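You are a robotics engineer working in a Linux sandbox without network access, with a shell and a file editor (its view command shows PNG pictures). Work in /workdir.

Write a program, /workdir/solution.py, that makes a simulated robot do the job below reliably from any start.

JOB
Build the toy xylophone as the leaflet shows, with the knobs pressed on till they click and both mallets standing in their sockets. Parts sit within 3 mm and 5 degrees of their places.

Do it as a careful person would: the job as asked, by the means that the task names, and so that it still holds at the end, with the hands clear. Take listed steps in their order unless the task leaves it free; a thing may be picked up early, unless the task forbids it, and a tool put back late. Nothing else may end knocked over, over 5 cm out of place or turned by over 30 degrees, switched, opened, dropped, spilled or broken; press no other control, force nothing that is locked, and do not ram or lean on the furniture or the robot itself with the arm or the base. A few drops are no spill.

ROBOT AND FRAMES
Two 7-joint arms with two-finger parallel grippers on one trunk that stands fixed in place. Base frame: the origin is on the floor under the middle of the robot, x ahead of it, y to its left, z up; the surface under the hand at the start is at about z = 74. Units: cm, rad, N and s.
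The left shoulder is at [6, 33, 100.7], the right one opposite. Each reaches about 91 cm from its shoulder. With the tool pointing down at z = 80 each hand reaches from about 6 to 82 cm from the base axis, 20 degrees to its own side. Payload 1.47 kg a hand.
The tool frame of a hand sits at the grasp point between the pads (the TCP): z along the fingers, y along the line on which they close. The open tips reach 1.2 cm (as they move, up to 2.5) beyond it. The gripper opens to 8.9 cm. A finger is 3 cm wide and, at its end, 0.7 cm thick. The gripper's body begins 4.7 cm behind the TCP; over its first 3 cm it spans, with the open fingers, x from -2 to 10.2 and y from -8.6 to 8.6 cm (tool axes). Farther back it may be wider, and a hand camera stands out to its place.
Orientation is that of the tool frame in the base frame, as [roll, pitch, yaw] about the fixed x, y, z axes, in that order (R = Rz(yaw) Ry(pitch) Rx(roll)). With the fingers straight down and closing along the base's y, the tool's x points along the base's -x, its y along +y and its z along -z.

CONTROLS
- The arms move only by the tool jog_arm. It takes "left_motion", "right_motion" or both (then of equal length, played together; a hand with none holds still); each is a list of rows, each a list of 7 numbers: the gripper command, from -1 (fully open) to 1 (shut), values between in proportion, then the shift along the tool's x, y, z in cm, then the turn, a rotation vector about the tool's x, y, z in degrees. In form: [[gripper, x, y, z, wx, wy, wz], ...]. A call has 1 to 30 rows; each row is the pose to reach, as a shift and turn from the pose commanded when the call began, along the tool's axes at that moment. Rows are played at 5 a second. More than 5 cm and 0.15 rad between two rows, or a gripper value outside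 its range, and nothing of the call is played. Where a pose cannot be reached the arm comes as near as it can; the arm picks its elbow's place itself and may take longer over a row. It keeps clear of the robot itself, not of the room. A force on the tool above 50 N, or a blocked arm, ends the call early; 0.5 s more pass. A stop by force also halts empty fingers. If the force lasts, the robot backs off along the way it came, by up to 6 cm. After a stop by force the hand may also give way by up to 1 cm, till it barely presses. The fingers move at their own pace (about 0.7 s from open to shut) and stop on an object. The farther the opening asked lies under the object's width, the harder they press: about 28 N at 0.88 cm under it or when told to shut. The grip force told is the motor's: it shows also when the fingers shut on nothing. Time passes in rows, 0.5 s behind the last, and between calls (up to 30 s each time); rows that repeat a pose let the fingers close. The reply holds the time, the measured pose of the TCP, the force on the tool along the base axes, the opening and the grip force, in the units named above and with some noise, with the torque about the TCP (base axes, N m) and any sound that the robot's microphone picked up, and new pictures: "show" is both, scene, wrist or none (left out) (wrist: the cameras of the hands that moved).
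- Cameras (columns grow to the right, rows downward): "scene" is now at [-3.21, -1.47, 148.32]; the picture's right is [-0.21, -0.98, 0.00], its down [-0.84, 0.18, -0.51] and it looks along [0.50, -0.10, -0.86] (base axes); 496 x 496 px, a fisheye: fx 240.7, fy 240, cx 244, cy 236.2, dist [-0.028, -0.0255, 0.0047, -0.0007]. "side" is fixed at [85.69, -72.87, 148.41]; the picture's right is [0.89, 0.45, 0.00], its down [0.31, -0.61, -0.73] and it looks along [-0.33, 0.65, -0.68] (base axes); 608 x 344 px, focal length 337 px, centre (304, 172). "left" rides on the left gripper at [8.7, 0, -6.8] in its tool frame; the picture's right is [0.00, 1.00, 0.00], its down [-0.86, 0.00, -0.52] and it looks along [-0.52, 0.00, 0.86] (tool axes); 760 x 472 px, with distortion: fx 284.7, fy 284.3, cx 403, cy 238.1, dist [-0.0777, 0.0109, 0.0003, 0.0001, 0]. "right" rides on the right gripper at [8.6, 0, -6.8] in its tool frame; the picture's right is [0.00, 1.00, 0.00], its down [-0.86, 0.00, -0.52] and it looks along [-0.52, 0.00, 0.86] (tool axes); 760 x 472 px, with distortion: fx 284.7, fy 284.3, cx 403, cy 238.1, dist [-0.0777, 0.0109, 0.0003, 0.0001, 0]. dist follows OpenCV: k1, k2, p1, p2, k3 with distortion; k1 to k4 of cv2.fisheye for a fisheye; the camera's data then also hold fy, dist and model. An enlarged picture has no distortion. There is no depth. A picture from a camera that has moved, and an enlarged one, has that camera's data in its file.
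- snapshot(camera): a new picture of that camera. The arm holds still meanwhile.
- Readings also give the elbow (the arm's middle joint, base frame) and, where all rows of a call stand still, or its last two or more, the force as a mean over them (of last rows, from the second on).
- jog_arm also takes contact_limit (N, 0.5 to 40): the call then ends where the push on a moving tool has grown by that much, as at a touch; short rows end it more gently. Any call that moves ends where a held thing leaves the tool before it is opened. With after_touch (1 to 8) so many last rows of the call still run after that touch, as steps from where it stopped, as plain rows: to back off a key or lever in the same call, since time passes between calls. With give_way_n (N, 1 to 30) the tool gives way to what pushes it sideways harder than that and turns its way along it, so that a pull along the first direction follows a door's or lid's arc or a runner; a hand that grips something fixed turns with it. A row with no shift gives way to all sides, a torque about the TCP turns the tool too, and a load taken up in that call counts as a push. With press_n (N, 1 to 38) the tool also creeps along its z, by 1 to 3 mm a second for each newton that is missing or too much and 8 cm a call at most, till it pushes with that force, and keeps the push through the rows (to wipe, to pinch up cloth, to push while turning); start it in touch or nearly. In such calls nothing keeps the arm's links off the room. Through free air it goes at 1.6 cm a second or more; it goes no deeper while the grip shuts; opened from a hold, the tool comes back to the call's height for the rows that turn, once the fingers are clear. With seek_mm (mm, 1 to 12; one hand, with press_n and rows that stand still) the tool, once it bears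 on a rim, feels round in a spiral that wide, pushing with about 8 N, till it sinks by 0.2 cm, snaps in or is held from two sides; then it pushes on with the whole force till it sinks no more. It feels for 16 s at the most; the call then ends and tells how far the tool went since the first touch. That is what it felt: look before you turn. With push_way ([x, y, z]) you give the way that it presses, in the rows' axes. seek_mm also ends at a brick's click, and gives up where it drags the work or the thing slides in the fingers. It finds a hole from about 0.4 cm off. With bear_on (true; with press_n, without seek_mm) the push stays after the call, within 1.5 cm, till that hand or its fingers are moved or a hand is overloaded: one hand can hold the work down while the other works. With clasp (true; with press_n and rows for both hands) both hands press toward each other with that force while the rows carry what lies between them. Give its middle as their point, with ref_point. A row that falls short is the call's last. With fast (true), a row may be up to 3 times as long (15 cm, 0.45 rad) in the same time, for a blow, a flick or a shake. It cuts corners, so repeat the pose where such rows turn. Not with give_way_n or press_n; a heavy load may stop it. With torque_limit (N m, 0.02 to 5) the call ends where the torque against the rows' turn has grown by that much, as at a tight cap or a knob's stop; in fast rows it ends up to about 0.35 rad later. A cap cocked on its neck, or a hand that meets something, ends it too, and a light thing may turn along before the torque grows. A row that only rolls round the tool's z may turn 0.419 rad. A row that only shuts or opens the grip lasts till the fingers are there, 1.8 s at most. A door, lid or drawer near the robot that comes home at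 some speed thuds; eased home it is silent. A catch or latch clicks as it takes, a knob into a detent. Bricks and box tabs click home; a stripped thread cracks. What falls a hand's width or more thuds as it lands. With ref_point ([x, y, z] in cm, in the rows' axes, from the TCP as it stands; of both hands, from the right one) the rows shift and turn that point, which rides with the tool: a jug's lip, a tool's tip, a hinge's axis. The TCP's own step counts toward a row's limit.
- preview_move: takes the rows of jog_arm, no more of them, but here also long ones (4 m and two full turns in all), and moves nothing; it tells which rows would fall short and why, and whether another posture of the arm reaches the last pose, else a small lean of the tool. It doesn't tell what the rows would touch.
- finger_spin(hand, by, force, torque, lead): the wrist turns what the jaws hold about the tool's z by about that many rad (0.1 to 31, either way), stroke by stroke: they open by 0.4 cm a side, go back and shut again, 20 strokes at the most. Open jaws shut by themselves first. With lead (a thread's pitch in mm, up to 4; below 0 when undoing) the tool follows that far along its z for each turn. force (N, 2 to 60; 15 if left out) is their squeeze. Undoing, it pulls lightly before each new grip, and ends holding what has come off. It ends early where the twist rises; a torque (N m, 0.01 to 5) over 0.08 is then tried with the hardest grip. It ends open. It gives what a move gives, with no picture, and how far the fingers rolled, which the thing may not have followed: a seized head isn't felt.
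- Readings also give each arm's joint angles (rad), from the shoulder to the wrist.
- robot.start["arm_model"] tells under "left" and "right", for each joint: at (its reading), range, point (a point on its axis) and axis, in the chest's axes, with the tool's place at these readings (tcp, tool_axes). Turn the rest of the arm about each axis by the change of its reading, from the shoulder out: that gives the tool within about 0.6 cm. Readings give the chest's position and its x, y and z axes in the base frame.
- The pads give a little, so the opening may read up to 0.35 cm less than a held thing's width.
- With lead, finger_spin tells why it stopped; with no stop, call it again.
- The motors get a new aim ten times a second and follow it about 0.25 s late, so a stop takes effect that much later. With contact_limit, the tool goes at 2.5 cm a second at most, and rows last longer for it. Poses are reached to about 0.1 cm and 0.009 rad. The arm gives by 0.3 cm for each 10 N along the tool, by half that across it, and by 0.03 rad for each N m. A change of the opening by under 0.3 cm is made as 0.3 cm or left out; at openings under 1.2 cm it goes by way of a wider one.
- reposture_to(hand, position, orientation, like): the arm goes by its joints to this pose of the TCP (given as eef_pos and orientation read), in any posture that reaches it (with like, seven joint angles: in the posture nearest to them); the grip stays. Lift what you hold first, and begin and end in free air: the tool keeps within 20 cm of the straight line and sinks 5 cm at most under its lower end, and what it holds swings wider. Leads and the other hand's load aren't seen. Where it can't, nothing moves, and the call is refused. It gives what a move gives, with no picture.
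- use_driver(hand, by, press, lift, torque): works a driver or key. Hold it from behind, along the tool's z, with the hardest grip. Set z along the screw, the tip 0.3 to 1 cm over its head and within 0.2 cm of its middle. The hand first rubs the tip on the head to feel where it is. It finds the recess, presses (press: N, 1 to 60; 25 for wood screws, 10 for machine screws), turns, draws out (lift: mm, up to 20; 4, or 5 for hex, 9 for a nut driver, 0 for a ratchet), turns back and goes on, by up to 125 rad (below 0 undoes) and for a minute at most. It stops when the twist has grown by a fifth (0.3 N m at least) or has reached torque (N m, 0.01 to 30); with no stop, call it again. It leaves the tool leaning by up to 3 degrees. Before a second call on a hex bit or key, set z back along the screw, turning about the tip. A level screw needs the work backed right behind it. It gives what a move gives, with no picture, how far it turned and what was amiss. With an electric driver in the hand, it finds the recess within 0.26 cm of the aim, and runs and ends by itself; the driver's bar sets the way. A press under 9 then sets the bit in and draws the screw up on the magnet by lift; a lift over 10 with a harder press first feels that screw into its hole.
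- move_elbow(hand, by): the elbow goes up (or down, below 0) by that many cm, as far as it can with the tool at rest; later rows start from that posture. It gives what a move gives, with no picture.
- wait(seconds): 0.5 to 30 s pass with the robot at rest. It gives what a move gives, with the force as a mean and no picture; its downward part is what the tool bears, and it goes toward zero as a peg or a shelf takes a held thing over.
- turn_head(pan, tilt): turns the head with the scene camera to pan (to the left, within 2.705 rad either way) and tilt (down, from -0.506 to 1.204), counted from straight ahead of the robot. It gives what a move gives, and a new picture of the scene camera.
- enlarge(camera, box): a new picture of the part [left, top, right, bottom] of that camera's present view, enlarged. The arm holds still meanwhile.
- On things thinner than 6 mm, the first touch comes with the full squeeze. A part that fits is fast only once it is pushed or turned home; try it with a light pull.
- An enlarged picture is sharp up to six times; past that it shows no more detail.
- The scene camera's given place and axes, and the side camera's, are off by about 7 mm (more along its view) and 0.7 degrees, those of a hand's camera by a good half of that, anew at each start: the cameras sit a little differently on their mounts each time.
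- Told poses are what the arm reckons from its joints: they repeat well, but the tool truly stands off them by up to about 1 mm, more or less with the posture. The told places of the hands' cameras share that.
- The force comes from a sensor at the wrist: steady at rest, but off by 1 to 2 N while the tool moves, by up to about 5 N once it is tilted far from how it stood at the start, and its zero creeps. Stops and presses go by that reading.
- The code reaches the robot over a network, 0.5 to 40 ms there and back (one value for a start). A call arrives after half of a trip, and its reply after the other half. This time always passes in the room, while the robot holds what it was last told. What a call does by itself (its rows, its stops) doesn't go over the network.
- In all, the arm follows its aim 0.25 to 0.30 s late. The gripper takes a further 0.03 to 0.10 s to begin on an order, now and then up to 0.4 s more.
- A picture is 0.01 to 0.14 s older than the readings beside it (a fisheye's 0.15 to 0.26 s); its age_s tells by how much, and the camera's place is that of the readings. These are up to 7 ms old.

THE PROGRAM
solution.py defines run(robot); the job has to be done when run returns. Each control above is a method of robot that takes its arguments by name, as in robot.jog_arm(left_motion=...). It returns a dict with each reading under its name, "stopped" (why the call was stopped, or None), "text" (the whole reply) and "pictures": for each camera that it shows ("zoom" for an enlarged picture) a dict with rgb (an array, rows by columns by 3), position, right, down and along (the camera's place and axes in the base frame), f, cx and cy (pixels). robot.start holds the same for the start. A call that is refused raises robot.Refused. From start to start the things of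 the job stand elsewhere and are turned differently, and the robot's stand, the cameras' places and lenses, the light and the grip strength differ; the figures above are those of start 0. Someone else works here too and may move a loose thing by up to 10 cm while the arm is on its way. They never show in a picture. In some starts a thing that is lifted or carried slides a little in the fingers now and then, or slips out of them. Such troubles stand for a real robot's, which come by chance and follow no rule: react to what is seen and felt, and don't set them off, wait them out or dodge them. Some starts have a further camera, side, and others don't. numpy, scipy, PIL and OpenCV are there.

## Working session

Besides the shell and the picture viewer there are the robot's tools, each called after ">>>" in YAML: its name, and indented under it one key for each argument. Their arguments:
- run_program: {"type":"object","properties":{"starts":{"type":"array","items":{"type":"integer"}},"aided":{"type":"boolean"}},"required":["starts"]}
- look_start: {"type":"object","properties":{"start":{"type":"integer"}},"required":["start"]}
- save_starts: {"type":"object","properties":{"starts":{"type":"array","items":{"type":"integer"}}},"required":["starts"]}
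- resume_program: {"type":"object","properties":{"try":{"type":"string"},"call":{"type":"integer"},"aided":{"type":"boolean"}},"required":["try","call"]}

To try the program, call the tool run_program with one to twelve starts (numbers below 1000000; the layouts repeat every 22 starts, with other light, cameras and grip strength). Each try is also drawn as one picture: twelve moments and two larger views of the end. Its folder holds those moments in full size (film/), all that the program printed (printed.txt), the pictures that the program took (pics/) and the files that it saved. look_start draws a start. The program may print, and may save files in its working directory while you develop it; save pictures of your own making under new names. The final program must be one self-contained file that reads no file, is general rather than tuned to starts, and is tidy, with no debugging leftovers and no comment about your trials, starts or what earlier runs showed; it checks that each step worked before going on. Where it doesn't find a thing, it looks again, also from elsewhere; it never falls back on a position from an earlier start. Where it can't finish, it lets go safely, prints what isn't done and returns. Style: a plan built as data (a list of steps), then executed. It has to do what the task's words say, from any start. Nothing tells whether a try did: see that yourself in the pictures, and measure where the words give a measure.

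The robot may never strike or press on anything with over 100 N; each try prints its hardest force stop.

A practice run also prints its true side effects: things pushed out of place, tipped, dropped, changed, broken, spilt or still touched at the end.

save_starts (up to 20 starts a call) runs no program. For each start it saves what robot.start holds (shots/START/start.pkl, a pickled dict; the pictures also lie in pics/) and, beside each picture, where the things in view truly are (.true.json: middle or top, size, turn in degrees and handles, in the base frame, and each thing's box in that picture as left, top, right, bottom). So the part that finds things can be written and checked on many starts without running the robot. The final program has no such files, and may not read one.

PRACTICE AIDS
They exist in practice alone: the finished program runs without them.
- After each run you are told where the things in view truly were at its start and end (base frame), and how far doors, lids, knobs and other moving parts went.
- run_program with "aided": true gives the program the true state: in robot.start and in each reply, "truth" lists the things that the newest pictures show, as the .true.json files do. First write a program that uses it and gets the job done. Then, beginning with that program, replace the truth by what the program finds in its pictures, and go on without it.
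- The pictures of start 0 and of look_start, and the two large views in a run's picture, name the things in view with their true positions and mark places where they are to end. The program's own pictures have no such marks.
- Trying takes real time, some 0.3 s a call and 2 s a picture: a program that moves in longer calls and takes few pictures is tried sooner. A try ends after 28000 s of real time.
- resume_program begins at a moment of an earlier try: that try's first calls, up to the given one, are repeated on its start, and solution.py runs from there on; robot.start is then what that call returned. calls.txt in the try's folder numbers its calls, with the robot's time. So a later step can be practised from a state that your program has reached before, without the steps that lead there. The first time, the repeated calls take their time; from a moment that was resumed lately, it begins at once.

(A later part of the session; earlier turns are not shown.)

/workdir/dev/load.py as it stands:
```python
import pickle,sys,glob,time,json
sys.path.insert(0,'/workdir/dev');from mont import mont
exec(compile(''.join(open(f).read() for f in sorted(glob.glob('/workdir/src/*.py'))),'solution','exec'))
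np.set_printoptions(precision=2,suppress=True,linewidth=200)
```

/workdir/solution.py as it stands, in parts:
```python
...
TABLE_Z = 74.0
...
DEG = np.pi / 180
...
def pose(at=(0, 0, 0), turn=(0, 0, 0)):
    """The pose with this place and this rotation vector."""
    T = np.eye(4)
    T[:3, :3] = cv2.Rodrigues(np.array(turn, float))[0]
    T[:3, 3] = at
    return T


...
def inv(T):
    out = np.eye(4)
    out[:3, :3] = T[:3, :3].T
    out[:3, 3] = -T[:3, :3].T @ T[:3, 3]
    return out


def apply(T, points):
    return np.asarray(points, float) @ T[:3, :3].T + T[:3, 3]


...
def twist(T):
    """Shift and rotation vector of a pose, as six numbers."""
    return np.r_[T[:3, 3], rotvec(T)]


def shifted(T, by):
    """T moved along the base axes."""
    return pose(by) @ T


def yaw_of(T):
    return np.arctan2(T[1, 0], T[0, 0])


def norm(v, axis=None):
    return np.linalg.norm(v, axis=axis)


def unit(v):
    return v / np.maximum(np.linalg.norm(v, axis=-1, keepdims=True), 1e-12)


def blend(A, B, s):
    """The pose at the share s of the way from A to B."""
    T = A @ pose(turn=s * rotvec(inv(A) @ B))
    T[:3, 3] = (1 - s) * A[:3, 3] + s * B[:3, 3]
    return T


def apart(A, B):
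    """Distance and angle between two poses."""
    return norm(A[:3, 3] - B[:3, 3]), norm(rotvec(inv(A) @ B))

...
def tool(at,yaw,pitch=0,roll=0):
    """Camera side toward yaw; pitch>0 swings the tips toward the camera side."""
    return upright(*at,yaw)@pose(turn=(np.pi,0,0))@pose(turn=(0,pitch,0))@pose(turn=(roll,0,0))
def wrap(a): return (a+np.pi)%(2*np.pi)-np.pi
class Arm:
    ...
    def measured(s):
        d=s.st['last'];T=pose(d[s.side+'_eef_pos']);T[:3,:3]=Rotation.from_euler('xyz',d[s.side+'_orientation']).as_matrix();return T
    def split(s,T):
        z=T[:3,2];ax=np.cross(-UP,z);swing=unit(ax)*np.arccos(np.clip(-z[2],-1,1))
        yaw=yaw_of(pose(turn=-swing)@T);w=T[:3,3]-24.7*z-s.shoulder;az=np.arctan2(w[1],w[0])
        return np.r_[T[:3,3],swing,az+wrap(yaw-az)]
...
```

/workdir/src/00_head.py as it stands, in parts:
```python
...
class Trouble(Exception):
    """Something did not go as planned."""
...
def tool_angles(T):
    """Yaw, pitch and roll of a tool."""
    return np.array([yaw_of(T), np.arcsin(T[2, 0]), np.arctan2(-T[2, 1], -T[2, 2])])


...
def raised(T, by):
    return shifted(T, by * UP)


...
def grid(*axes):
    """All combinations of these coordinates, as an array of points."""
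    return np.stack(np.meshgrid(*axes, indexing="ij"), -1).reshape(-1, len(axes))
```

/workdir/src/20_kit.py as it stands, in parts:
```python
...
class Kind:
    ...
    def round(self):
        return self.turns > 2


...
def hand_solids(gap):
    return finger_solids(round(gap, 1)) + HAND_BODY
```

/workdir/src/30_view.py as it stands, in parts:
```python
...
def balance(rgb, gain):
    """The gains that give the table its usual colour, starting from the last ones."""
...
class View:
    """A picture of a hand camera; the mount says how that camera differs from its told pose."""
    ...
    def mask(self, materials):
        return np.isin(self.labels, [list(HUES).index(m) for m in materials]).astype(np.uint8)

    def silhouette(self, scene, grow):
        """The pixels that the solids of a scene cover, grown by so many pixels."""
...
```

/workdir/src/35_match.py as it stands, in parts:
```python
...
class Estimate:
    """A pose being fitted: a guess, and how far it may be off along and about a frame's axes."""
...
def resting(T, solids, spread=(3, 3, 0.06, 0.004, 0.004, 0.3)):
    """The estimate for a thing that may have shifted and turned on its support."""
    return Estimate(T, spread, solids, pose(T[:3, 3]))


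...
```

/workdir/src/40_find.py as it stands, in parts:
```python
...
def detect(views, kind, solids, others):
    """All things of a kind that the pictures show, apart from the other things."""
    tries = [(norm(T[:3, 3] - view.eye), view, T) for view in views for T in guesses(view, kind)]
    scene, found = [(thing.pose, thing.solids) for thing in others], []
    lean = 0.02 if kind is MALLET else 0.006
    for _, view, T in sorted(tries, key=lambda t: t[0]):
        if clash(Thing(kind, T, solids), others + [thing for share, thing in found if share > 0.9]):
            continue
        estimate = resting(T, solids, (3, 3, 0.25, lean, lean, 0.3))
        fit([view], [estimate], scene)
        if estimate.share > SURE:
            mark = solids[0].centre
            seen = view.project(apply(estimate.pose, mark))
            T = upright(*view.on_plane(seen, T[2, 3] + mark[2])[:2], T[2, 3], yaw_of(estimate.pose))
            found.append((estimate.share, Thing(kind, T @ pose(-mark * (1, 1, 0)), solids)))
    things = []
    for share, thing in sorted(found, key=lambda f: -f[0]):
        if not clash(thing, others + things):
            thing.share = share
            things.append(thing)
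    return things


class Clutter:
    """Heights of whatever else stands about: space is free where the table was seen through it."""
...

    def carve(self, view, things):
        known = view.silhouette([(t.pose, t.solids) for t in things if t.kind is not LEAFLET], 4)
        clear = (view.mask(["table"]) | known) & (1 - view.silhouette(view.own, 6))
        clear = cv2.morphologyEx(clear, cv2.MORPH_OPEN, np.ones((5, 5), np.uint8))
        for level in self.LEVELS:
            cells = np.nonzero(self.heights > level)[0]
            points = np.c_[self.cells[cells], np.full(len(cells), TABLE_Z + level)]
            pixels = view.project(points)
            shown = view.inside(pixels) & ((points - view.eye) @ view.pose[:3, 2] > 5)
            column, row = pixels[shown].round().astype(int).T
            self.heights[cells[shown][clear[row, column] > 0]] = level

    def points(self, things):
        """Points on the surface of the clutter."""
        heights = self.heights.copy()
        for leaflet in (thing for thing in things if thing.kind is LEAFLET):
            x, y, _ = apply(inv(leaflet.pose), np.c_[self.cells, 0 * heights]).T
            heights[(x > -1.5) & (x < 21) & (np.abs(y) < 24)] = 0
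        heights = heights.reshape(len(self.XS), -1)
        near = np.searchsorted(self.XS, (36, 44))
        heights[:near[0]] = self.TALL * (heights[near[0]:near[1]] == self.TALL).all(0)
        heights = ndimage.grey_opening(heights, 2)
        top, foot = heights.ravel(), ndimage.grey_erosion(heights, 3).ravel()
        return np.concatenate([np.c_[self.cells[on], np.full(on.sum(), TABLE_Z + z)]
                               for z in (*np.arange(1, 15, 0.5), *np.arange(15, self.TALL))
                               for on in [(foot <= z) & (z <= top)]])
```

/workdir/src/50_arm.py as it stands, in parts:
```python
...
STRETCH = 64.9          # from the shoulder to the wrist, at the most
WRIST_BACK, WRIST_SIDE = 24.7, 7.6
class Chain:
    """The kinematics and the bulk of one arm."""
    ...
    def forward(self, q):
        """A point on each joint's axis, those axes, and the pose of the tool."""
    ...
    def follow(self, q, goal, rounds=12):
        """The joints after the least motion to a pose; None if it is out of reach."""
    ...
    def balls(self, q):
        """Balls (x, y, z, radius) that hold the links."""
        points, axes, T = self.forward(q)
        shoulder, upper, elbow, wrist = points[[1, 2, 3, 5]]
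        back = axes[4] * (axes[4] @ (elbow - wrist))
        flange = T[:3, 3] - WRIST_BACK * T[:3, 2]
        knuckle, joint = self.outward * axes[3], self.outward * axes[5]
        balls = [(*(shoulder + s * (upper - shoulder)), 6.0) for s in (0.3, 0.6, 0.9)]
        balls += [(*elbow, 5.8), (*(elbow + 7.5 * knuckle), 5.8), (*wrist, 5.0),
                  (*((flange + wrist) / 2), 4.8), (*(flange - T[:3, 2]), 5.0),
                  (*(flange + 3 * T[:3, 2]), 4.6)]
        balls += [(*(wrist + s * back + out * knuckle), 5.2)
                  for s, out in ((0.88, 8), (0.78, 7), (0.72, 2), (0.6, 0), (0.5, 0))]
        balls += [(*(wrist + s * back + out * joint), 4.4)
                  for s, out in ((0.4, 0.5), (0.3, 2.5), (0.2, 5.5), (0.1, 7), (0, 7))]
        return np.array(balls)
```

```bash
cd /workdir && python3 - <<'E'
def sub(f,a,b):
    s=open(f).read();assert a in s,(f,a);open(f,'w').write(s.replace(a,b))
s=open('src/40_find.py').read()
a=s.index('    def carve(');b=s.index('        for level in self.LEVELS')
s=s[:a]+'''    def carve(self, view):
        clear = cv2.erode(view.mask(["table"]), np.ones((3, 3), np.uint8))
        clear[view.silhouette(view.own, 6) > 0] = 0
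'''+s[b:]
a=s.index('    def points(self, things)');b=s.index('        heights = heights.reshape')
s=s[:a]+'''    def erase(self, thing):
        """Takes a known thing out of the map."""
        x, y, _ = apply(inv(thing.pose), np.c_[self.cells, np.full(len(self.cells), TABLE_Z)]).T
        low, high = thing.kind.bounds + [[-1.5], [1.5]]
        self.heights[(x > low[0]) & (x < high[0]) & (y > low[1]) & (y < high[1])] = 0

    def is_bare(self, points):
        cells = np.searchsorted(self.XS, points[:, 0]) * len(self.YS)
        return not self.heights[cells + np.searchsorted(self.YS, points[:, 1])].any()

    def points(self):
        """Points on the surface of the clutter; beside the robot, walls are taken to run on."""
        heights = self.heights.copy()
'''+s[b:]
s=s.replace("        heights = self.heights.copy()\n        heights = heights.reshape(len(self.XS), -1)","        heights = self.heights.reshape(len(self.XS), -1).copy()")
s=s.replace("            thing.share = share\n","            thing.share = share  #dbg\n")
open('src/40_find.py','w').write(s)
s=open('src/50_arm.py').read()
s+='''    def stretch(self, T):
        """The least distance from shoulder to wrist, and the last joint's angle, at a pose."""
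        x, y, z = (T[:3, 3] - self.shoulder) @ T[:3, :3]
        return np.hypot(z - WRIST_BACK, np.hypot(x, y) - WRIST_SIDE), np.arctan2(y, x)

    def outward_of(self, T):
        """The level way from the shoulder to the flange."""
        return (T[:3, 3] - WRIST_BACK * T[:3, 2] - self.shoulder) * (1, 1, 0)

    def strain(self, T):
        """How awkward a pose is; infinite where it is out of reach."""
        stretch, roll = self.stretch(T)
        if stretch > STRETCH - 0.4 or abs(roll) > 160 * DEG:
            return np.inf
        return (0.1 * max(stretch - 60, 0) ** 2 + max(abs(roll) / DEG - 80, 0) / 40
                + 0.15 * max(30 - norm(self.outward_of(T)), 0))

    def drawn_in(self, T):
        """The pose, moved toward the shoulder as far as it is out of reach."""
        for _ in range(3):
            excess = max(self.stretch(T)[0] - STRETCH + 0.6, 0)
            T = shifted(T, -excess * unit(self.outward_of(T)))
        return T

    def line(self, A, B):
        """Rows from one pose to another, turning the way round that the wrist allows."""
        ends = []
        for T in (A, B):
            yaw, pitch, roll = tool_angles(T)
            bearing = np.arctan2(*self.outward_of(T)[1::-1])
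            ends.append(np.r_[T[:3, 3], bearing + wrap(yaw - bearing), pitch, roll])
        way = ends[1] - ends[0]
        rows = int(max(norm(way[:3]) / 4, np.abs(way[3:]).sum() / 0.14)) + 1
        return [tool(v[:3], *v[3:]) for v in np.linspace(*ends, rows + 1)[1:]]

    def posture(self, T, swivel=0.0):
        """Joint angles for a pose, with the elbow up, or swung inward by the swivel."""
        q = np.array([swivel, -0.2, -swivel, 2.0, 0, 1.2, 0])
        for row in self.line(self.forward(q)[2], T):
            q = q if q is None else self.follow(q, row)
        return q


class Obstacles:
    """Points that an arm has to keep clear of."""
    AMPLE = 1.5
    MARGINS = {"hand": 0.4}

    def __init__(self, points):
        self.points, self.tree = points, cKDTree(points, balanced_tree=False)

    def room(self, T, solids):
        """How far solids at the pose T stay from the obstacles, at most AMPLE."""
        centres, least = apply(T, [solid.centre for solid in solids]), self.AMPLE
        nearest = self.tree.query(centres, distance_upper_bound=20)[0]
        for solid, centre, distance in zip(solids, centres, nearest):
            margin = self.MARGINS.get(solid.material, 0)
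            reach = solid.radius + margin + max(least, 0)
            if centre[2] - reach < TABLE_Z > apply(T, solid.points)[:, 2].min() - 2 * margin:
                return -1.0
            if distance < reach:
                near = self.points[self.tree.query_ball_point(centre, reach)]
                least = min(least, solid.distance(apply(inv(T), near)).min() - margin)
        return least

    def drive(self, chain, q, poses, solids, room):
        """The joints after going through the poses; None if it falls short or comes too near."""
        for A, B in zip(poses, poses[1:]):
            if any(self.room(blend(A, B, s), solids) < room for s in (1, 2 / 3, 1 / 3)):
                return None
        for T in poses[1:]:
            q = chain.follow(q, T)
            if q is None:
                return None
            balls = chain.balls(q)
            nearest = self.tree.query(balls[:, :3], distance_upper_bound=9)[0]
            if (np.minimum(nearest, balls[:, 2] - TABLE_Z) < balls[:, 3] + 0.8).any():
                return None
        return q

    def route(self, chain, q, A, B, solids):
        """Rows that lead clear from A to B, and the joints at their end; None if there are none."""
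        room = min(0.9, self.room(A, solids) - 0.1, self.room(B, solids) - 0.1)
        top = max(A[2, 3], B[2, 3])
        ways = [[raised(A, up * (A[2, 3] < 100)), raised(B, up * (B[2, 3] < 100))] for up in (3, 9)]
        for z in (top + up for up in (0, 6, 12, 20) if top + up < 116):
            a, b = raised(A, z - A[2, 3]), raised(B, z - B[2, 3])
            middle = chain.line(a, b)
            middle = middle[len(middle) // 2]
            ways += [[a, b], [a, shifted(middle, (44 - middle[0, 3], -0.3 * middle[1, 3], 0)), b]]
        for way in [[]] * bool(apart(A, B)[0] < 4) + ways:
            stops = [A, *map(chain.drawn_in, way), B]
            poses = [A] + [row for a, b in zip(stops, stops[1:]) for row in chain.line(a, b) + [b]]
            end = self.drive(chain, q, poses, solids, room)
            if end is not None:
                return poses[1:], end
        return None


class Arm:
    """One arm with its hand and camera. `aim` is the pose last commanded."""

    def __init__(self, robot, side):
        self.robot, self.side = robot, side
        chest = pose(robot.start["chest position"])
        chest[:3, :3] = Rotation.from_matrix(np.array(robot.start["chest axes"]).T).as_matrix()
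        self.chain = Chain(robot.start["arm_model"][side], chest)
        self.rest = tool((41, 33, 110) if side == "left" else (38, -42, 110), 0)
        self.mount, self.gain = np.eye(4), np.ones(3, np.float32)
        self.read(robot.start)
        self.aim, self.opening = self.measured, OPEN

    def read(self, reply):
        self.measured = pose(reply[f"{self.side}_eef_pos"])
        angles = reply[f"{self.side}_orientation"]
        self.measured[:3, :3] = Rotation.from_euler("xyz", angles).as_matrix()
        self.joints = np.array(reply[f"{self.side}_joint angles"])
        self.gap = float(np.clip(reply[f"{self.side}_finger_gap"], 0, OPEN))
        self.force = np.array(reply[f"{self.side}_contact_force"])
        self.reply = reply
        note(self, reply)  #dbg

    def play(self, poses, **options):
        """Goes through the poses; tells whether it got to the last one without a stop."""
        for k in range(0, len(poses), 30):
            rows = [[1 - 2 * self.opening / OPEN, *step[:3], *step[3:] / DEG]
                    for step in (twist(inv(self.aim) @ T) for T in poses[k:k + 30])]
            self.read(self.robot.jog_arm(**{f"{self.side}_motion": rows}, **options))
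            self.aim = poses[k + len(rows) - 1]
            if self.reply["stopped"] or "out of reach" in self.reply["text"]:
                self.aim = self.measured
                return False
        return True

    def glide(self, goal, step=1.0, **options):
        """Goes straight to a near pose in short rows."""
        distance, angle = apart(self.aim, goal)
        rows = int(max(distance / step, angle / 0.06)) + 1
        return self.play([blend(self.aim, goal, (k + 1) / rows) for k in range(rows)], **options)

    def feel(self, goal, limit, step):
        """Goes straight to a pose, but stops at a touch; tells how far it fell short."""
        start = self.aim
        if self.glide(goal, step, contact_limit=limit):
            return 0.0
        way = goal[:3, 3] - start[:3, 3]
        share = np.clip((self.measured[:3, 3] - start[:3, 3]) @ way / (way @ way), 0, 1)
        if "row's line" in (self.reply["stopped"] or ""):
            self.aim = blend(start, goal, share)
        return (1 - share) * norm(way)

    def grip(self, opening):
        self.opening = opening
        self.play([self.aim] * 2)

    def take_posture(self, T, joints):
        angles = Rotation.from_matrix(T[:3, :3]).as_euler("xyz")
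        self.read(self.robot.reposture_to(hand=self.side, position=list(T[:3, 3]),
                                          orientation=list(angles), like=list(joints)))
        self.aim = self.measured if self.reply["stopped"] else T

    def look(self):
        self.play([self.aim] * 2, show="wrist")
        picture = self.reply["pictures"][self.side]
        self.gain = balance(picture["rgb"], self.gain)
        keep(self, picture)  #dbg
        return View(picture, self.gain, self.mount, self.gap)

    def skin(self):
        """Points round the whole arm, at a safe distance."""
        hand = [(*apply(self.aim, at), 6.0) for at in ((0, 0, -2), (0, 0, -11), (7, 0, -9))]
        balls = np.r_[self.chain.balls(self.joints), hand]
        ways = unit(grid(*[np.linspace(-1, 1, 6)] * 3))
        return (balls[:, None, :3] + (balls[:, None, 3:] + 2.5) * ways).reshape(-1, 3)


'''
s=s.replace("        return np.array(balls)\n\n\n","        return np.array(balls)\n\n")
open('src/50_arm.py','w').write(s)
E
cat > src/70_scene.py <<'E'
# ---------------------------------------------------------------- the workplace

class Workplace:
    """The two arms, and what is known of the table."""

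    def __init__(self, robot):
        self.arms = [Arm(robot, side) for side in ("left", "right")]
        self.things, self.base = [], None
        self.clutter, self.clutter_points = Clutter(), np.zeros((0, 3))

    def scene(self, *without):
        return [(thing.pose, thing.solids) for thing in self.things if thing not in without]

    def obstacles(self, arm, *without):
        return Obstacles(np.concatenate(
            [self.clutter_points] + [other.skin() for other in self.arms if other is not arm]
            + [thing.skin for thing in self.things if thing not in without]))

    def travel(self, arm, goal, held=None, load=()):
        """Takes a hand through free air; `load` is the bulk of what it holds."""
        solids = hand_solids(max(arm.gap, arm.opening)) + CAMERA_BODY + list(load)
        found = self.obstacles(arm, held).route(arm.chain, arm.joints, arm.aim, goal, solids)
        if found is None:
            raise Trouble(f"the {arm.side} arm finds no clear way")
        if not arm.play(found[0]):
            raise Trouble(f"the {arm.side} arm was stopped: {arm.reply['stopped']}")

    def park(self, arm, swivel=0.0):
        if apart(arm.aim, arm.rest)[0] > 1:
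            self.travel(arm, arm.rest)
        joints = arm.chain.posture(arm.rest, swivel)
        if np.abs(joints - arm.joints).max() > 0.05:
            arm.take_posture(arm.rest, joints)

    def look_down(self, arm, x, y, z=112):
        """A picture straight down from a place, with the fingers shut out of the way."""
        T = tool((0, 0, 0), 0, 31 * DEG)
        arm.opening = 0.0
        self.travel(arm, shifted(T, (x, y, z) - (T @ CAMERA)[:3, 3]))
        return arm.look()

    def calibrate(self, arm, views):
        """Finds how the camera sits on the hand, from three pictures of the base."""
        found = detect(views, BASE, BASE.solids, [])
        if not found:
            return False
        centre, close = found[0].place, []
        bearing = np.arctan2(*(centre - arm.chain.shoulder)[1::-1])
        arm.opening = OPEN
        for yaw in bearing + np.array([-105, 0, 105]) * DEG:
            aside = 3 * np.array([np.cos(yaw), np.sin(yaw)])
            self.travel(arm, arm.chain.drawn_in(tool((*centre[:2] + aside, TABLE_Z + 20), yaw)))
            close.append(arm.look())
        base = resting(found[0].pose, BASE.solids, (3, 3, 0.01, 0.001, 0.001, 0.3))
        mount = Estimate(np.eye(4), [0.5] * 3 + [0.005] * 3)
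        fit(close, [base], [], (20, 12, 6, 3, 2), mount)
        log("mount", arm.side, twist(mount.pose) * [1, 1, 1, 57.3, 57.3, 57.3], base.pose[:3, 3], yaw_of(base.pose) / DEG, base.share)  #dbg
        views += close
        if base.share > 0.8:
            arm.mount = mount.pose
        for view in views:
            view.pose = view.told @ arm.mount
        return base.share > 0.8

    def survey(self):
        """Calibrates both cameras and maps the table."""
        views = []
        for arm in self.arms:
            arm.take_posture(arm.rest, arm.chain.posture(arm.rest))
        for arm in self.arms:
            side, own = arm.chain.outward, [arm.look()]
            for shift in (0, 6, -6):
                own += [self.look_down(arm, x, side * (y + shift))
                        for x, y in ((58, 33), (77, 33), (73, 5), (53, 5))]
                if self.calibrate(arm, own):
                    break
            else:
                raise Trouble("the base was not found")
            self.park(arm)
            views += own
        for kind in (BASE, LEAFLET, HOLDER, *PARTS):
            self.things += detect(views, kind, kind.solids, self.things)[:kind.count]
        self.base = self.things[0]
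        for view in views:
            self.clutter.carve(view)
        for thing in self.things:
            self.clutter.erase(thing)
        self.clutter_points = self.clutter.points()


E
cat > dev/hooks.py <<'E'


import pickle, time
np.set_printoptions(precision=2, suppress=True, linewidth=200)
SHOTS, NOW = [], [0.0]
def log(*a):
    print(f"[{NOW[0]:.0f}|{len(SHOTS)}]", *[round(float(x), 2) if isinstance(x, (float, np.floating)) else x for x in a], flush=True)
def note(arm, reply):
    NOW[0] = reply["time_s"]
    odd = [l for l in reply["text"].split("\n") if l and not l.startswith(("left_", "right_", "time_s", "chest", "head")) and "picture" not in l]
    extra = {k: reply[k] for k in reply if not k.startswith(("left_", "right_")) and k not in ("stopped", "text", "time_s", "chest position", "chest axes", "head pan, tilt", "pictures", "arm_model", "truth")}
    if (reply["stopped"] or odd or extra) and reply["time_s"] > 0: log("  !", arm.side, reply["stopped"], [o[:150] for o in odd if not reply["stopped"] or reply["stopped"] not in o], extra or "", arm.force)
def keep(arm, picture):
    SHOTS.append(dict(side=arm.side, pic={k: v for k, v in picture.items() if k != "rgb"}, gap=arm.gap, gain=arm.gain, mount=arm.mount, q=arm.joints, aim=arm.aim))
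    if KEEP_RGB: SHOTS[-1]["pic"] = picture
KEEP_RGB = True
def dump(w):
    return dict(things=[(t.kind.name, t.pose) for t in w.things], heights=w.clutter.heights, mounts=[a.mount for a in w.arms], joints=[a.joints for a in w.arms])
E
cat > dev/run_survey.py <<'E'
def run(robot):
    w = Workplace(robot)
    try:
        w.survey()
        log("missing", [k.name for k in (BASE, LEAFLET, HOLDER, *PARTS) if sum(t.kind is k for t in w.things) < k.count], sorted((round(t.share, 2), t.kind.name) for t in w.things)[:2])
    finally:
        pickle.dump(dict(shots=SHOTS, **dump(w)), open("log.pkl", "wb"))
E
cat > dev/build.sh <<'E'
#!/bin/bash
# dev build: build.sh dev/run_x.py ; final: build.sh final
cd /workdir
if [ "$1" = final ]; then cat src/*.py | grep -v '#dbg$' > solution.py; else cat src/*.py dev/hooks.py $1 > solution.py; fi
python3 -m py_compile solution.py && wc -l solution.py; rm -rf __pycache__
E
chmod +x dev/build.sh
sed -i "s#sorted(glob.glob('/workdir/src/\*.py'))#sorted(glob.glob('/workdir/src/*.py'))+['/workdir/dev/hooks.py']#" dev/load.py
cat > dev/t5.py <<'E'
exec(open('dev/load.py').read())
class R: start=pickle.load(open('shots/0/start.pkl','rb'))
w=Workplace(R)
for a in w.arms:
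    for sw in(0,.3,.6,-.3):
        q=a.chain.posture(a.rest,sw);b=a.chain.balls(q);print(a.side,sw,q,'elbow',a.chain.forward(q)[0][3],'ymax',(abs(b[:,1])+b[:,3]).max())
    a.joints=a.chain.posture(a.rest);a.aim=a.rest
for a in w.arms:
    s=a.chain.outward;T=tool((0,0,0),0,31*DEG)
    goals=[shifted(T,(x,s*y,112)-(T@CAMERA)[:3,3]) for x,y in((58, 33), (77, 33), (73, 5), (53, 5))]
    c=np.array([45,-10*s]);bear=np.arctan2(c[1]-33*s,c[0]-6)
    goals+=[tool((*c,94),bear+d*DEG) for d in(-105,0,105)]+[a.rest]
    for g in goals:
        t=time.time();r=w.obstacles(a).route(a.chain,a.joints,a.aim,g,hand_solids(OPEN)+CAMERA_BODY);t=time.time()-t
        if r is None: print('none');continue
        q=a.joints;ym=0
        for P in r[0]: q=a.chain.follow(q,P);b=a.chain.balls(q);ym=max(ym,(s*b[:,1]+b[:,3]).max())
        a.joints=r[1];a.aim=g;print(a.side,len(r[0]),r[1],round(ym,1),round(t,2))
E
python3 dev/t5.py
```

```text
left 0 [ 0.   -0.43  0.    2.07  0.    1.5  -0.  ] elbow [ -1.34  32.99 129.54] ymax 46.292013032262
left 0.3 [ 0.3  -0.44 -0.22  2.07 -0.1   1.5   0.1 ] elbow [ -1.18  36.4  129.38] ymax 49.80552818058282
left 0.6 [ 0.57 -0.48 -0.43  2.07 -0.19  1.52  0.2 ] elbow [ -0.66  39.89 128.87] ymax 53.36941293144165
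left -0.3 [-0.3  -0.44  0.23  2.07  0.1   1.5  -0.1 ] elbow [ -1.18  29.59 129.38] ymax 43.6148873865124
right 0 [-0.09 -0.49 -0.14  2.12 -0.06  1.51 -0.2 ] elbow [ -3.26 -32.91 128.97] ymax 51.71401931644335
right 0.3 [ 0.2  -0.53 -0.34  2.11 -0.17  1.53 -0.09] elbow [ -3.85 -36.79 128.51] ymax 52.67372986971373
right 0.6 [ 0.46 -0.59 -0.52  2.11 -0.28  1.56  0.02] elbow [ -3.97 -40.87 127.6 ] ymax 55.80028201870023
right -0.3 [-0.38 -0.49  0.07  2.12  0.04  1.51 -0.31] elbow [ -2.31 -29.29 129.02] ymax 50.73878070453454
left 9 [ 0.   -0.33  0.    2.44  0.    0.49 -0.  ] 46.3 0.01
left 10 [ 0.    0.3   0.    1.73 -0.    0.57  0.  ] 46.3 0.01
left 13 [ 0.47  0.4   0.    1.56 -0.36  0.73  0.69] 46.3 0.01
left 11 [ 0.61 -0.16  0.06  2.23 -0.51  0.7   1.01] 44.0 0.01
left 28 [ 0.82  0.39  0.02  1.6  -0.01  1.15 -1.83] 44.3 0.02
left 15 [ 1.03  0.4  -0.24  1.6   0.1   1.15 -0.06] 36.5 0.01
left 15 [ 1.25  0.44 -0.51  1.6   0.23  1.16  1.69] 36.0 0.01
left 17 [ 1.09 -0.66 -0.74  2.05 -0.43  1.61  0.44] 60.9 0.02
right 11 [-0.01 -0.33  0.01  2.44  0.01  0.49 -0.  ] 51.7 0.01
right 10 [-0.01  0.3   0.01  1.73 -0.01  0.57  0.  ] 46.4 0.01
right 13 [ 0.46  0.4   0.01  1.56 -0.37  0.73  0.69] 46.4 0.01
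right 11 [ 0.6  -0.16  0.08  2.23 -0.5   0.7   1.  ] 44.0 0.01
right 16 [ 0.69  0.4   0.17  1.6  -0.07  1.15  1.88] 44.0 0.01
right 15 [ 0.48  0.42  0.44  1.6  -0.19  1.16  0.12] 37.3 0.01
right 15 [ 0.25  0.49  0.73  1.59 -0.35  1.19 -1.61] 38.0 0.01
right 25 [-0.59 -0.5   0.23  2.12  0.11  1.52 -0.39] 50.0 0.02
```

```bash
cd /workdir && cat > dev/ed.py <<'E'
def sub(f,a,b):
    f='/workdir/'+f;s=open(f).read();assert s.count(a)==1,(f,s.count(a),a);open(f,'w').write(s.replace(a,b))
def between(f,a,b,new):
    f='/workdir/'+f;s=open(f).read();assert s.count(a)==1,(f,s.count(a),a);i=s.index(a);j=s.index(b,i+1) if b else len(s);open(f,'w').write(s[:i]+new+s[j:])
E
python3 - <<'E'
import sys;sys.path.insert(0,'dev');from ed import *
sub('src/50_arm.py','''    def look(self):''','''    def raise_elbow(self):
        self.read(self.robot.move_elbow(hand=self.side, by=20))

    def look(self):''')
sub('src/50_arm.py','q = np.array([swivel, -0.2, -swivel, 2.0, 0, 1.2, 0])','q = np.array([-swivel, -0.2, swivel, 2.0, 0, 1.2, 0])')
sub('src/70_scene.py','''        found = self.obstacles(arm, held).route(arm.chain, arm.joints, arm.aim, goal, solids)
        if found is None:
''','''        obstacles = self.obstacles(arm, held)
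        found = obstacles.route(arm.chain, arm.joints, arm.aim, goal, solids)
        if found is None:
            arm.raise_elbow()
            log("elbow", arm.joints)  #dbg
            found = obstacles.route(arm.chain, arm.joints, arm.aim, goal, solids)
        if found is None:
''')
sub('src/70_scene.py','for yaw in bearing + np.array([-105, 0, 105]) * DEG:','for yaw in bearing + arm.chain.outward * np.array([105, 0, -105]) * DEG:')
sub('src/70_scene.py','''                if self.calibrate(arm, own):''','''                self.map(views + own)
                if self.calibrate(arm, own):''')
between('src/70_scene.py','''        for view in views:
            self.clutter.carve(view)''',None,'''        self.map(views)


''')
sub('src/70_scene.py','''    def survey(self):''','''    def map(self, views):
        self.clutter = Clutter()
        for view in views:
            self.clutter.carve(view)
        for thing in self.things:
            self.clutter.erase(thing)
        self.clutter_points = self.clutter.points()

    def survey(self):''')
E
dev/build.sh dev/run_survey.py
```

```text
1118 solution.py
```

>>> run_program:
  starts: [0,1]

```text
start 0: the program crashed; ended at 48 s after 21 calls; force stops 0; side effects: none; picture: runs/010_start0/film.png
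truly, at the start (base frame, cm): xylophone base middle [45.3, -2.7, 77.2], turned -156.0 degrees; brown rail middle [69.1, 14.4, 75.5], turned -94.0 degrees; brown rail middle [70.7, -19.7, 75.5], turned -91.0 degrees; red bar middle [40.5, 18.9, 74.5], turned -86.0 degrees; orange bar middle [56.5, -35.4, 74.5], turned -89.0 degrees; yellow bar middle [87.5, 26.6, 74.5], turned -29.0 degrees; green bar middle [54.7, 41.5, 74.5], turned 65.0 degrees; teal bar middle [52.0, -45.2, 74.5], turned -59.0 degrees; blue bar middle [60.0, -24.8, 74.5], turned -84.0 degrees; purple bar middle [59.4, 30.1, 74.5], turned 141.0 degrees; pink bar middle [49.4, -30.7, 74.5], turned -86.0 degrees; white keeper strip middle [74.4, 13.1, 74.5], turned -89.0 degrees; white keeper strip middle [75.8, -19.0, 74.5], turned -93.0 degrees; mallet middle [67.4, -39.3, 82.0], turned 97.0 degrees; mallet middle [72.9, -38.7, 82.0], turned 97.0 degrees; black knob middle [59.9, 18.0, 74.8], turned 140.0 degrees
truly, at the end (base frame, cm): xylophone base middle [45.3, -2.7, 77.2], turned -156.0 degrees; brown rail middle [69.1, 14.4, 75.5], turned -94.0 degrees; brown rail middle [70.7, -19.7, 75.5], turned -91.0 degrees; red bar middle [40.5, 18.9, 74.5], turned -86.0 degrees; orange bar middle [56.5, -35.4, 74.5], turned -89.0 degrees; yellow bar middle [87.5, 26.6, 74.5], turned -29.0 degrees; green bar middle [54.7, 41.5, 74.5], turned 65.0 degrees; teal bar middle [52.0, -45.2, 74.5], turned -59.0 degrees; blue bar middle [60.0, -24.8, 74.5], turned -84.0 degrees; purple bar middle [59.4, 30.1, 74.5], turned 141.0 degrees; pink bar middle [49.4, -30.7, 74.5], turned -86.0 degrees; white keeper strip middle [74.4, 13.1, 74.5], turned -89.0 degrees; white keeper strip middle [75.8,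 -19.0, 74.5], turned -93.0 degrees; mallet middle [67.4, -39.3, 82.0], turned 97.0 degrees; mallet middle [72.9, -38.7, 82.0], turned 97.0 degrees; black knob middle [59.9, 18.0, 74.8], turned 140.0 degrees
oints allow a turn about the tool's z of: [4.887, -1.222]"] {"left joints allow a turn about the tool's z of": [4.887, -1.222]} [-0.2 -0.1  0.3]
[29|5]   ! left None ["left joints allow a turn about the tool's z of: [4.887, -1.222]"] {"left joints allow a turn about the tool's z of": [4.887, -1.222]} [-0.2  0.   0.4]
[34|6]   ! left None ["left joints allow a turn about the tool's z of: [3.665, -3.142]"] {"left joints allow a turn about the tool's z of": [3.665, -3.142]} [-0.1 -0.1  0.3]
[35|6]   ! left None ["left joints allow a turn about the tool's z of: [3.665, -3.142]"] {"left joints allow a turn about the tool's z of": [3.665, -3.142]} [-0.2  0.   0.2]
[39|7]   ! left None ["left joints allow a turn about the tool's z of: [1.396, -4.887]"] {"left joints allow a turn about the tool's z of": [1.396, -4.887]} [ 0.  -0.1  0.4]
[40|7]   ! left None ["left joints allow a turn about the tool's z of: [1.396, -4.887]"] {"left joints allow a turn about the tool's z of": [1.396, -4.887]} [-0.2 -0.1  0.4]
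[40|8] mount left [ 0.41 -0.05 -0.64 -0.12 -0.26 -0.19] [45.26 -2.68 74.  ] -155.72 0.99
[46|8]   ! left None ["left joints allow a turn about the tool's z of: [4.363, -4.363]"] {"left joints allow a turn about the tool's z of": [4.363, -4.363]} [-0.1 -0.2  0.3]
[48|8]   ! right None ["right joints allow a turn about the tool's z of: [4.712, -4.189]"] {"right joints allow a turn about the tool's z of": [4.712, -4.189]} [ 0.1 -0.4 -0.2]
[48|9]   ! right None ['right hand out of reach, approached as far as the arm can: row 1'] {'right hand out of reach, approached as far as the arm can': 'row 1'} [ 0.2 -0.4  0. ]
[48|9] elbow [-0.08 -0.49 -0.14  2.12 -0.07  1.51 -0.2 ]
Traceback (most recent call last):
  File "solution.py", line 1115, in run
    w.survey()
    ~~~~~~~~^^
  File "solution.py", line 1079, in survey
    own += [self.look_down(arm, x, side * (y + shift))
            ~~~~~~~~~~~~~~^^^^^^^^^^^^^^^^^^^^^^^^^^^^
  File "solution.py", line 1037, in look_down
    self.travel(arm, shifted(T, (x, y, z) - (T @ CAMERA)[:3, 3]))
    ~~~~~~~~~~~^^^^^^^^^^^^^^^^^^^^^^^^^^^^^^^^^^^^^^^^^^^^^^^^^^
  File "solution.py", line 1022, in travel
    raise Trouble(f"the {arm.side} arm finds no clear way")
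<run_path>.Trouble: the right arm finds no clear way

start 1: the program crashed; ended at 50 s after 21 calls; force stops 0; side effects: none; picture: runs/010_start1/film.png
truly, at the start (base frame, cm): xylophone base middle [55.8, -3.6, 77.2], turned -93.0 degrees; brown rail middle [70.1, 17.4, 75.5], turned -87.0 degrees; brown rail middle [66.6, -13.2, 75.5], turned -89.0 degrees; red bar middle [53.7, 23.0, 74.5], turned -93.0 degrees; orange bar middle [44.0, -32.5, 74.5], turned -97.0 degrees; yellow bar middle [51.3, 46.1, 74.5], turned 116.0 degrees; green bar middle [57.7, 17.1, 74.5], turned -95.0 degrees; teal bar middle [54.7, -42.6, 74.5], turned 71.0 degrees; blue bar middle [48.3, -25.6, 74.5], turned -98.0 degrees; purple bar middle [49.3, 32.0, 74.5], turned -101.0 degrees; pink bar middle [83.2, -26.2, 74.5], turned 91.0 degrees; white keeper strip middle [77.6, 8.1, 74.5], turned -89.0 degrees; white keeper strip middle [72.2, -18.8, 74.5], turned -85.0 degrees; mallet middle [72.0, -40.3, 82.0], turned 84.0 degrees; mallet middle [77.6, -40.9, 82.0], turned 84.0 degrees; black knob middle [66.0, 42.8, 74.8], turned 113.0 degrees
truly, at the end (base frame, cm): xylophone base middle [55.8, -3.6, 77.2], turned -93.0 degrees; brown rail middle [70.1, 17.4, 75.5], turned -87.0 degrees; brown rail middle [66.6, -13.2, 75.5], turned -89.0 degrees; red bar middle [53.7, 23.0, 74.5], turned -93.0 degrees; orange bar middle [44.0, -32.5, 74.5], turned -97.0 degrees; yellow bar middle [51.3, 46.1, 74.5], turned 116.0 degrees; green bar middle [57.7, 17.1, 74.5], turned -95.0 degrees; teal bar middle [54.7, -42.6, 74.5], turned 71.0 degrees; blue bar middle [48.3, -25.6, 74.5], turned -98.0 degrees; purple bar middle [49.3, 32.0, 74.5], turned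 -101.0 degrees; pink bar middle [83.2, -26.2, 74.5], turned 91.0 degrees; white keeper strip middle [77.6, 8.1, 74.5], turned -89.0 degrees; white keeper strip middle [72.2, -18.8, 74.5], turned -85.0 degrees; mallet middle [72.0, -40.3, 82.0], turned 84.0 degrees; mallet middle [77.6, -40.9, 82.0], turned 84.0 degrees; black knob middle [84.1, 28.4, 74.8], turned -153.0 degrees
ft joints allow a turn about the tool's z of: [5.236, -1.396]"] {"left joints allow a turn about the tool's z of": [5.236, -1.396]} [-0.1  0.  -0.1]
[30|5]   ! left None ["left joints allow a turn about the tool's z of: [5.236, -1.396]"] {"left joints allow a turn about the tool's z of": [5.236, -1.396]} [-0.1  0.1  0.1]
[35|6]   ! left None ["left joints allow a turn about the tool's z of: [3.316, -3.142]"] {"left joints allow a turn about the tool's z of": [3.316, -3.142]} [-0.3 -0.3  0.2]
[36|6]   ! left None ["left joints allow a turn about the tool's z of: [3.316, -3.142]"] {"left joints allow a turn about the tool's z of": [3.316, -3.142]} [-0.1 -0.1  0.1]
[40|7]   ! left None ["left joints allow a turn about the tool's z of: [1.745, -4.887]"] {"left joints allow a turn about the tool's z of": [1.745, -4.887]} [0.1 0.1 0.3]
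[41|7]   ! left None ["left joints allow a turn about the tool's z of: [1.745, -4.887]"] {"left joints allow a turn about the tool's z of": [1.745, -4.887]} [-0.1 -0.1  0.2]
[41|8] mount left [-0.31  0.45  0.09  0.06 -0.    0.02] [55.89 -3.63 74.  ] -92.74 0.99
[46|8]   ! left None ["left joints allow a turn about the tool's z of: [3.142, -4.363]"] {"left joints allow a turn about the tool's z of": [3.142, -4.363]} [-0.3 -0.3  0.3]
[49|8]   ! right None ["right joints allow a turn about the tool's z of: [4.712, -4.189]"] {"right joints allow a turn about the tool's z of": [4.712, -4.189]} [ 0.3 -0.2 -0.3]
[50|9]   ! right None ['right hand out of reach, approached as far as the arm can: row 1'] {'right hand out of reach, approached as far as the arm can': 'row 1'} [ 0.3 -0.4 -0.4]
[50|9] elbow [-0.08 -0.49 -0.14  2.12 -0.07  1.51 -0.2 ]
Traceback (most recent call last):
  File "solution.py", line 1115, in run
    w.survey()
    ~~~~~~~~^^
  File "solution.py", line 1079, in survey
    own += [self.look_down(arm, x, side * (y + shift))
            ~~~~~~~~~~~~~~^^^^^^^^^^^^^^^^^^^^^^^^^^^^
  File "solution.py", line 1037, in look_down
    self.travel(arm, shifted(T, (x, y, z) - (T @ CAMERA)[:3, 3]))
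    ~~~~~~~~~~~^^^^^^^^^^^^^^^^^^^^^^^^^^^^^^^^^^^^^^^^^^^^^^^^^^
  File "solution.py", line 1022, in travel
    raise Trouble(f"the {arm.side} arm finds no clear way")
<run_path>.Trouble: the right arm finds no clear way
```

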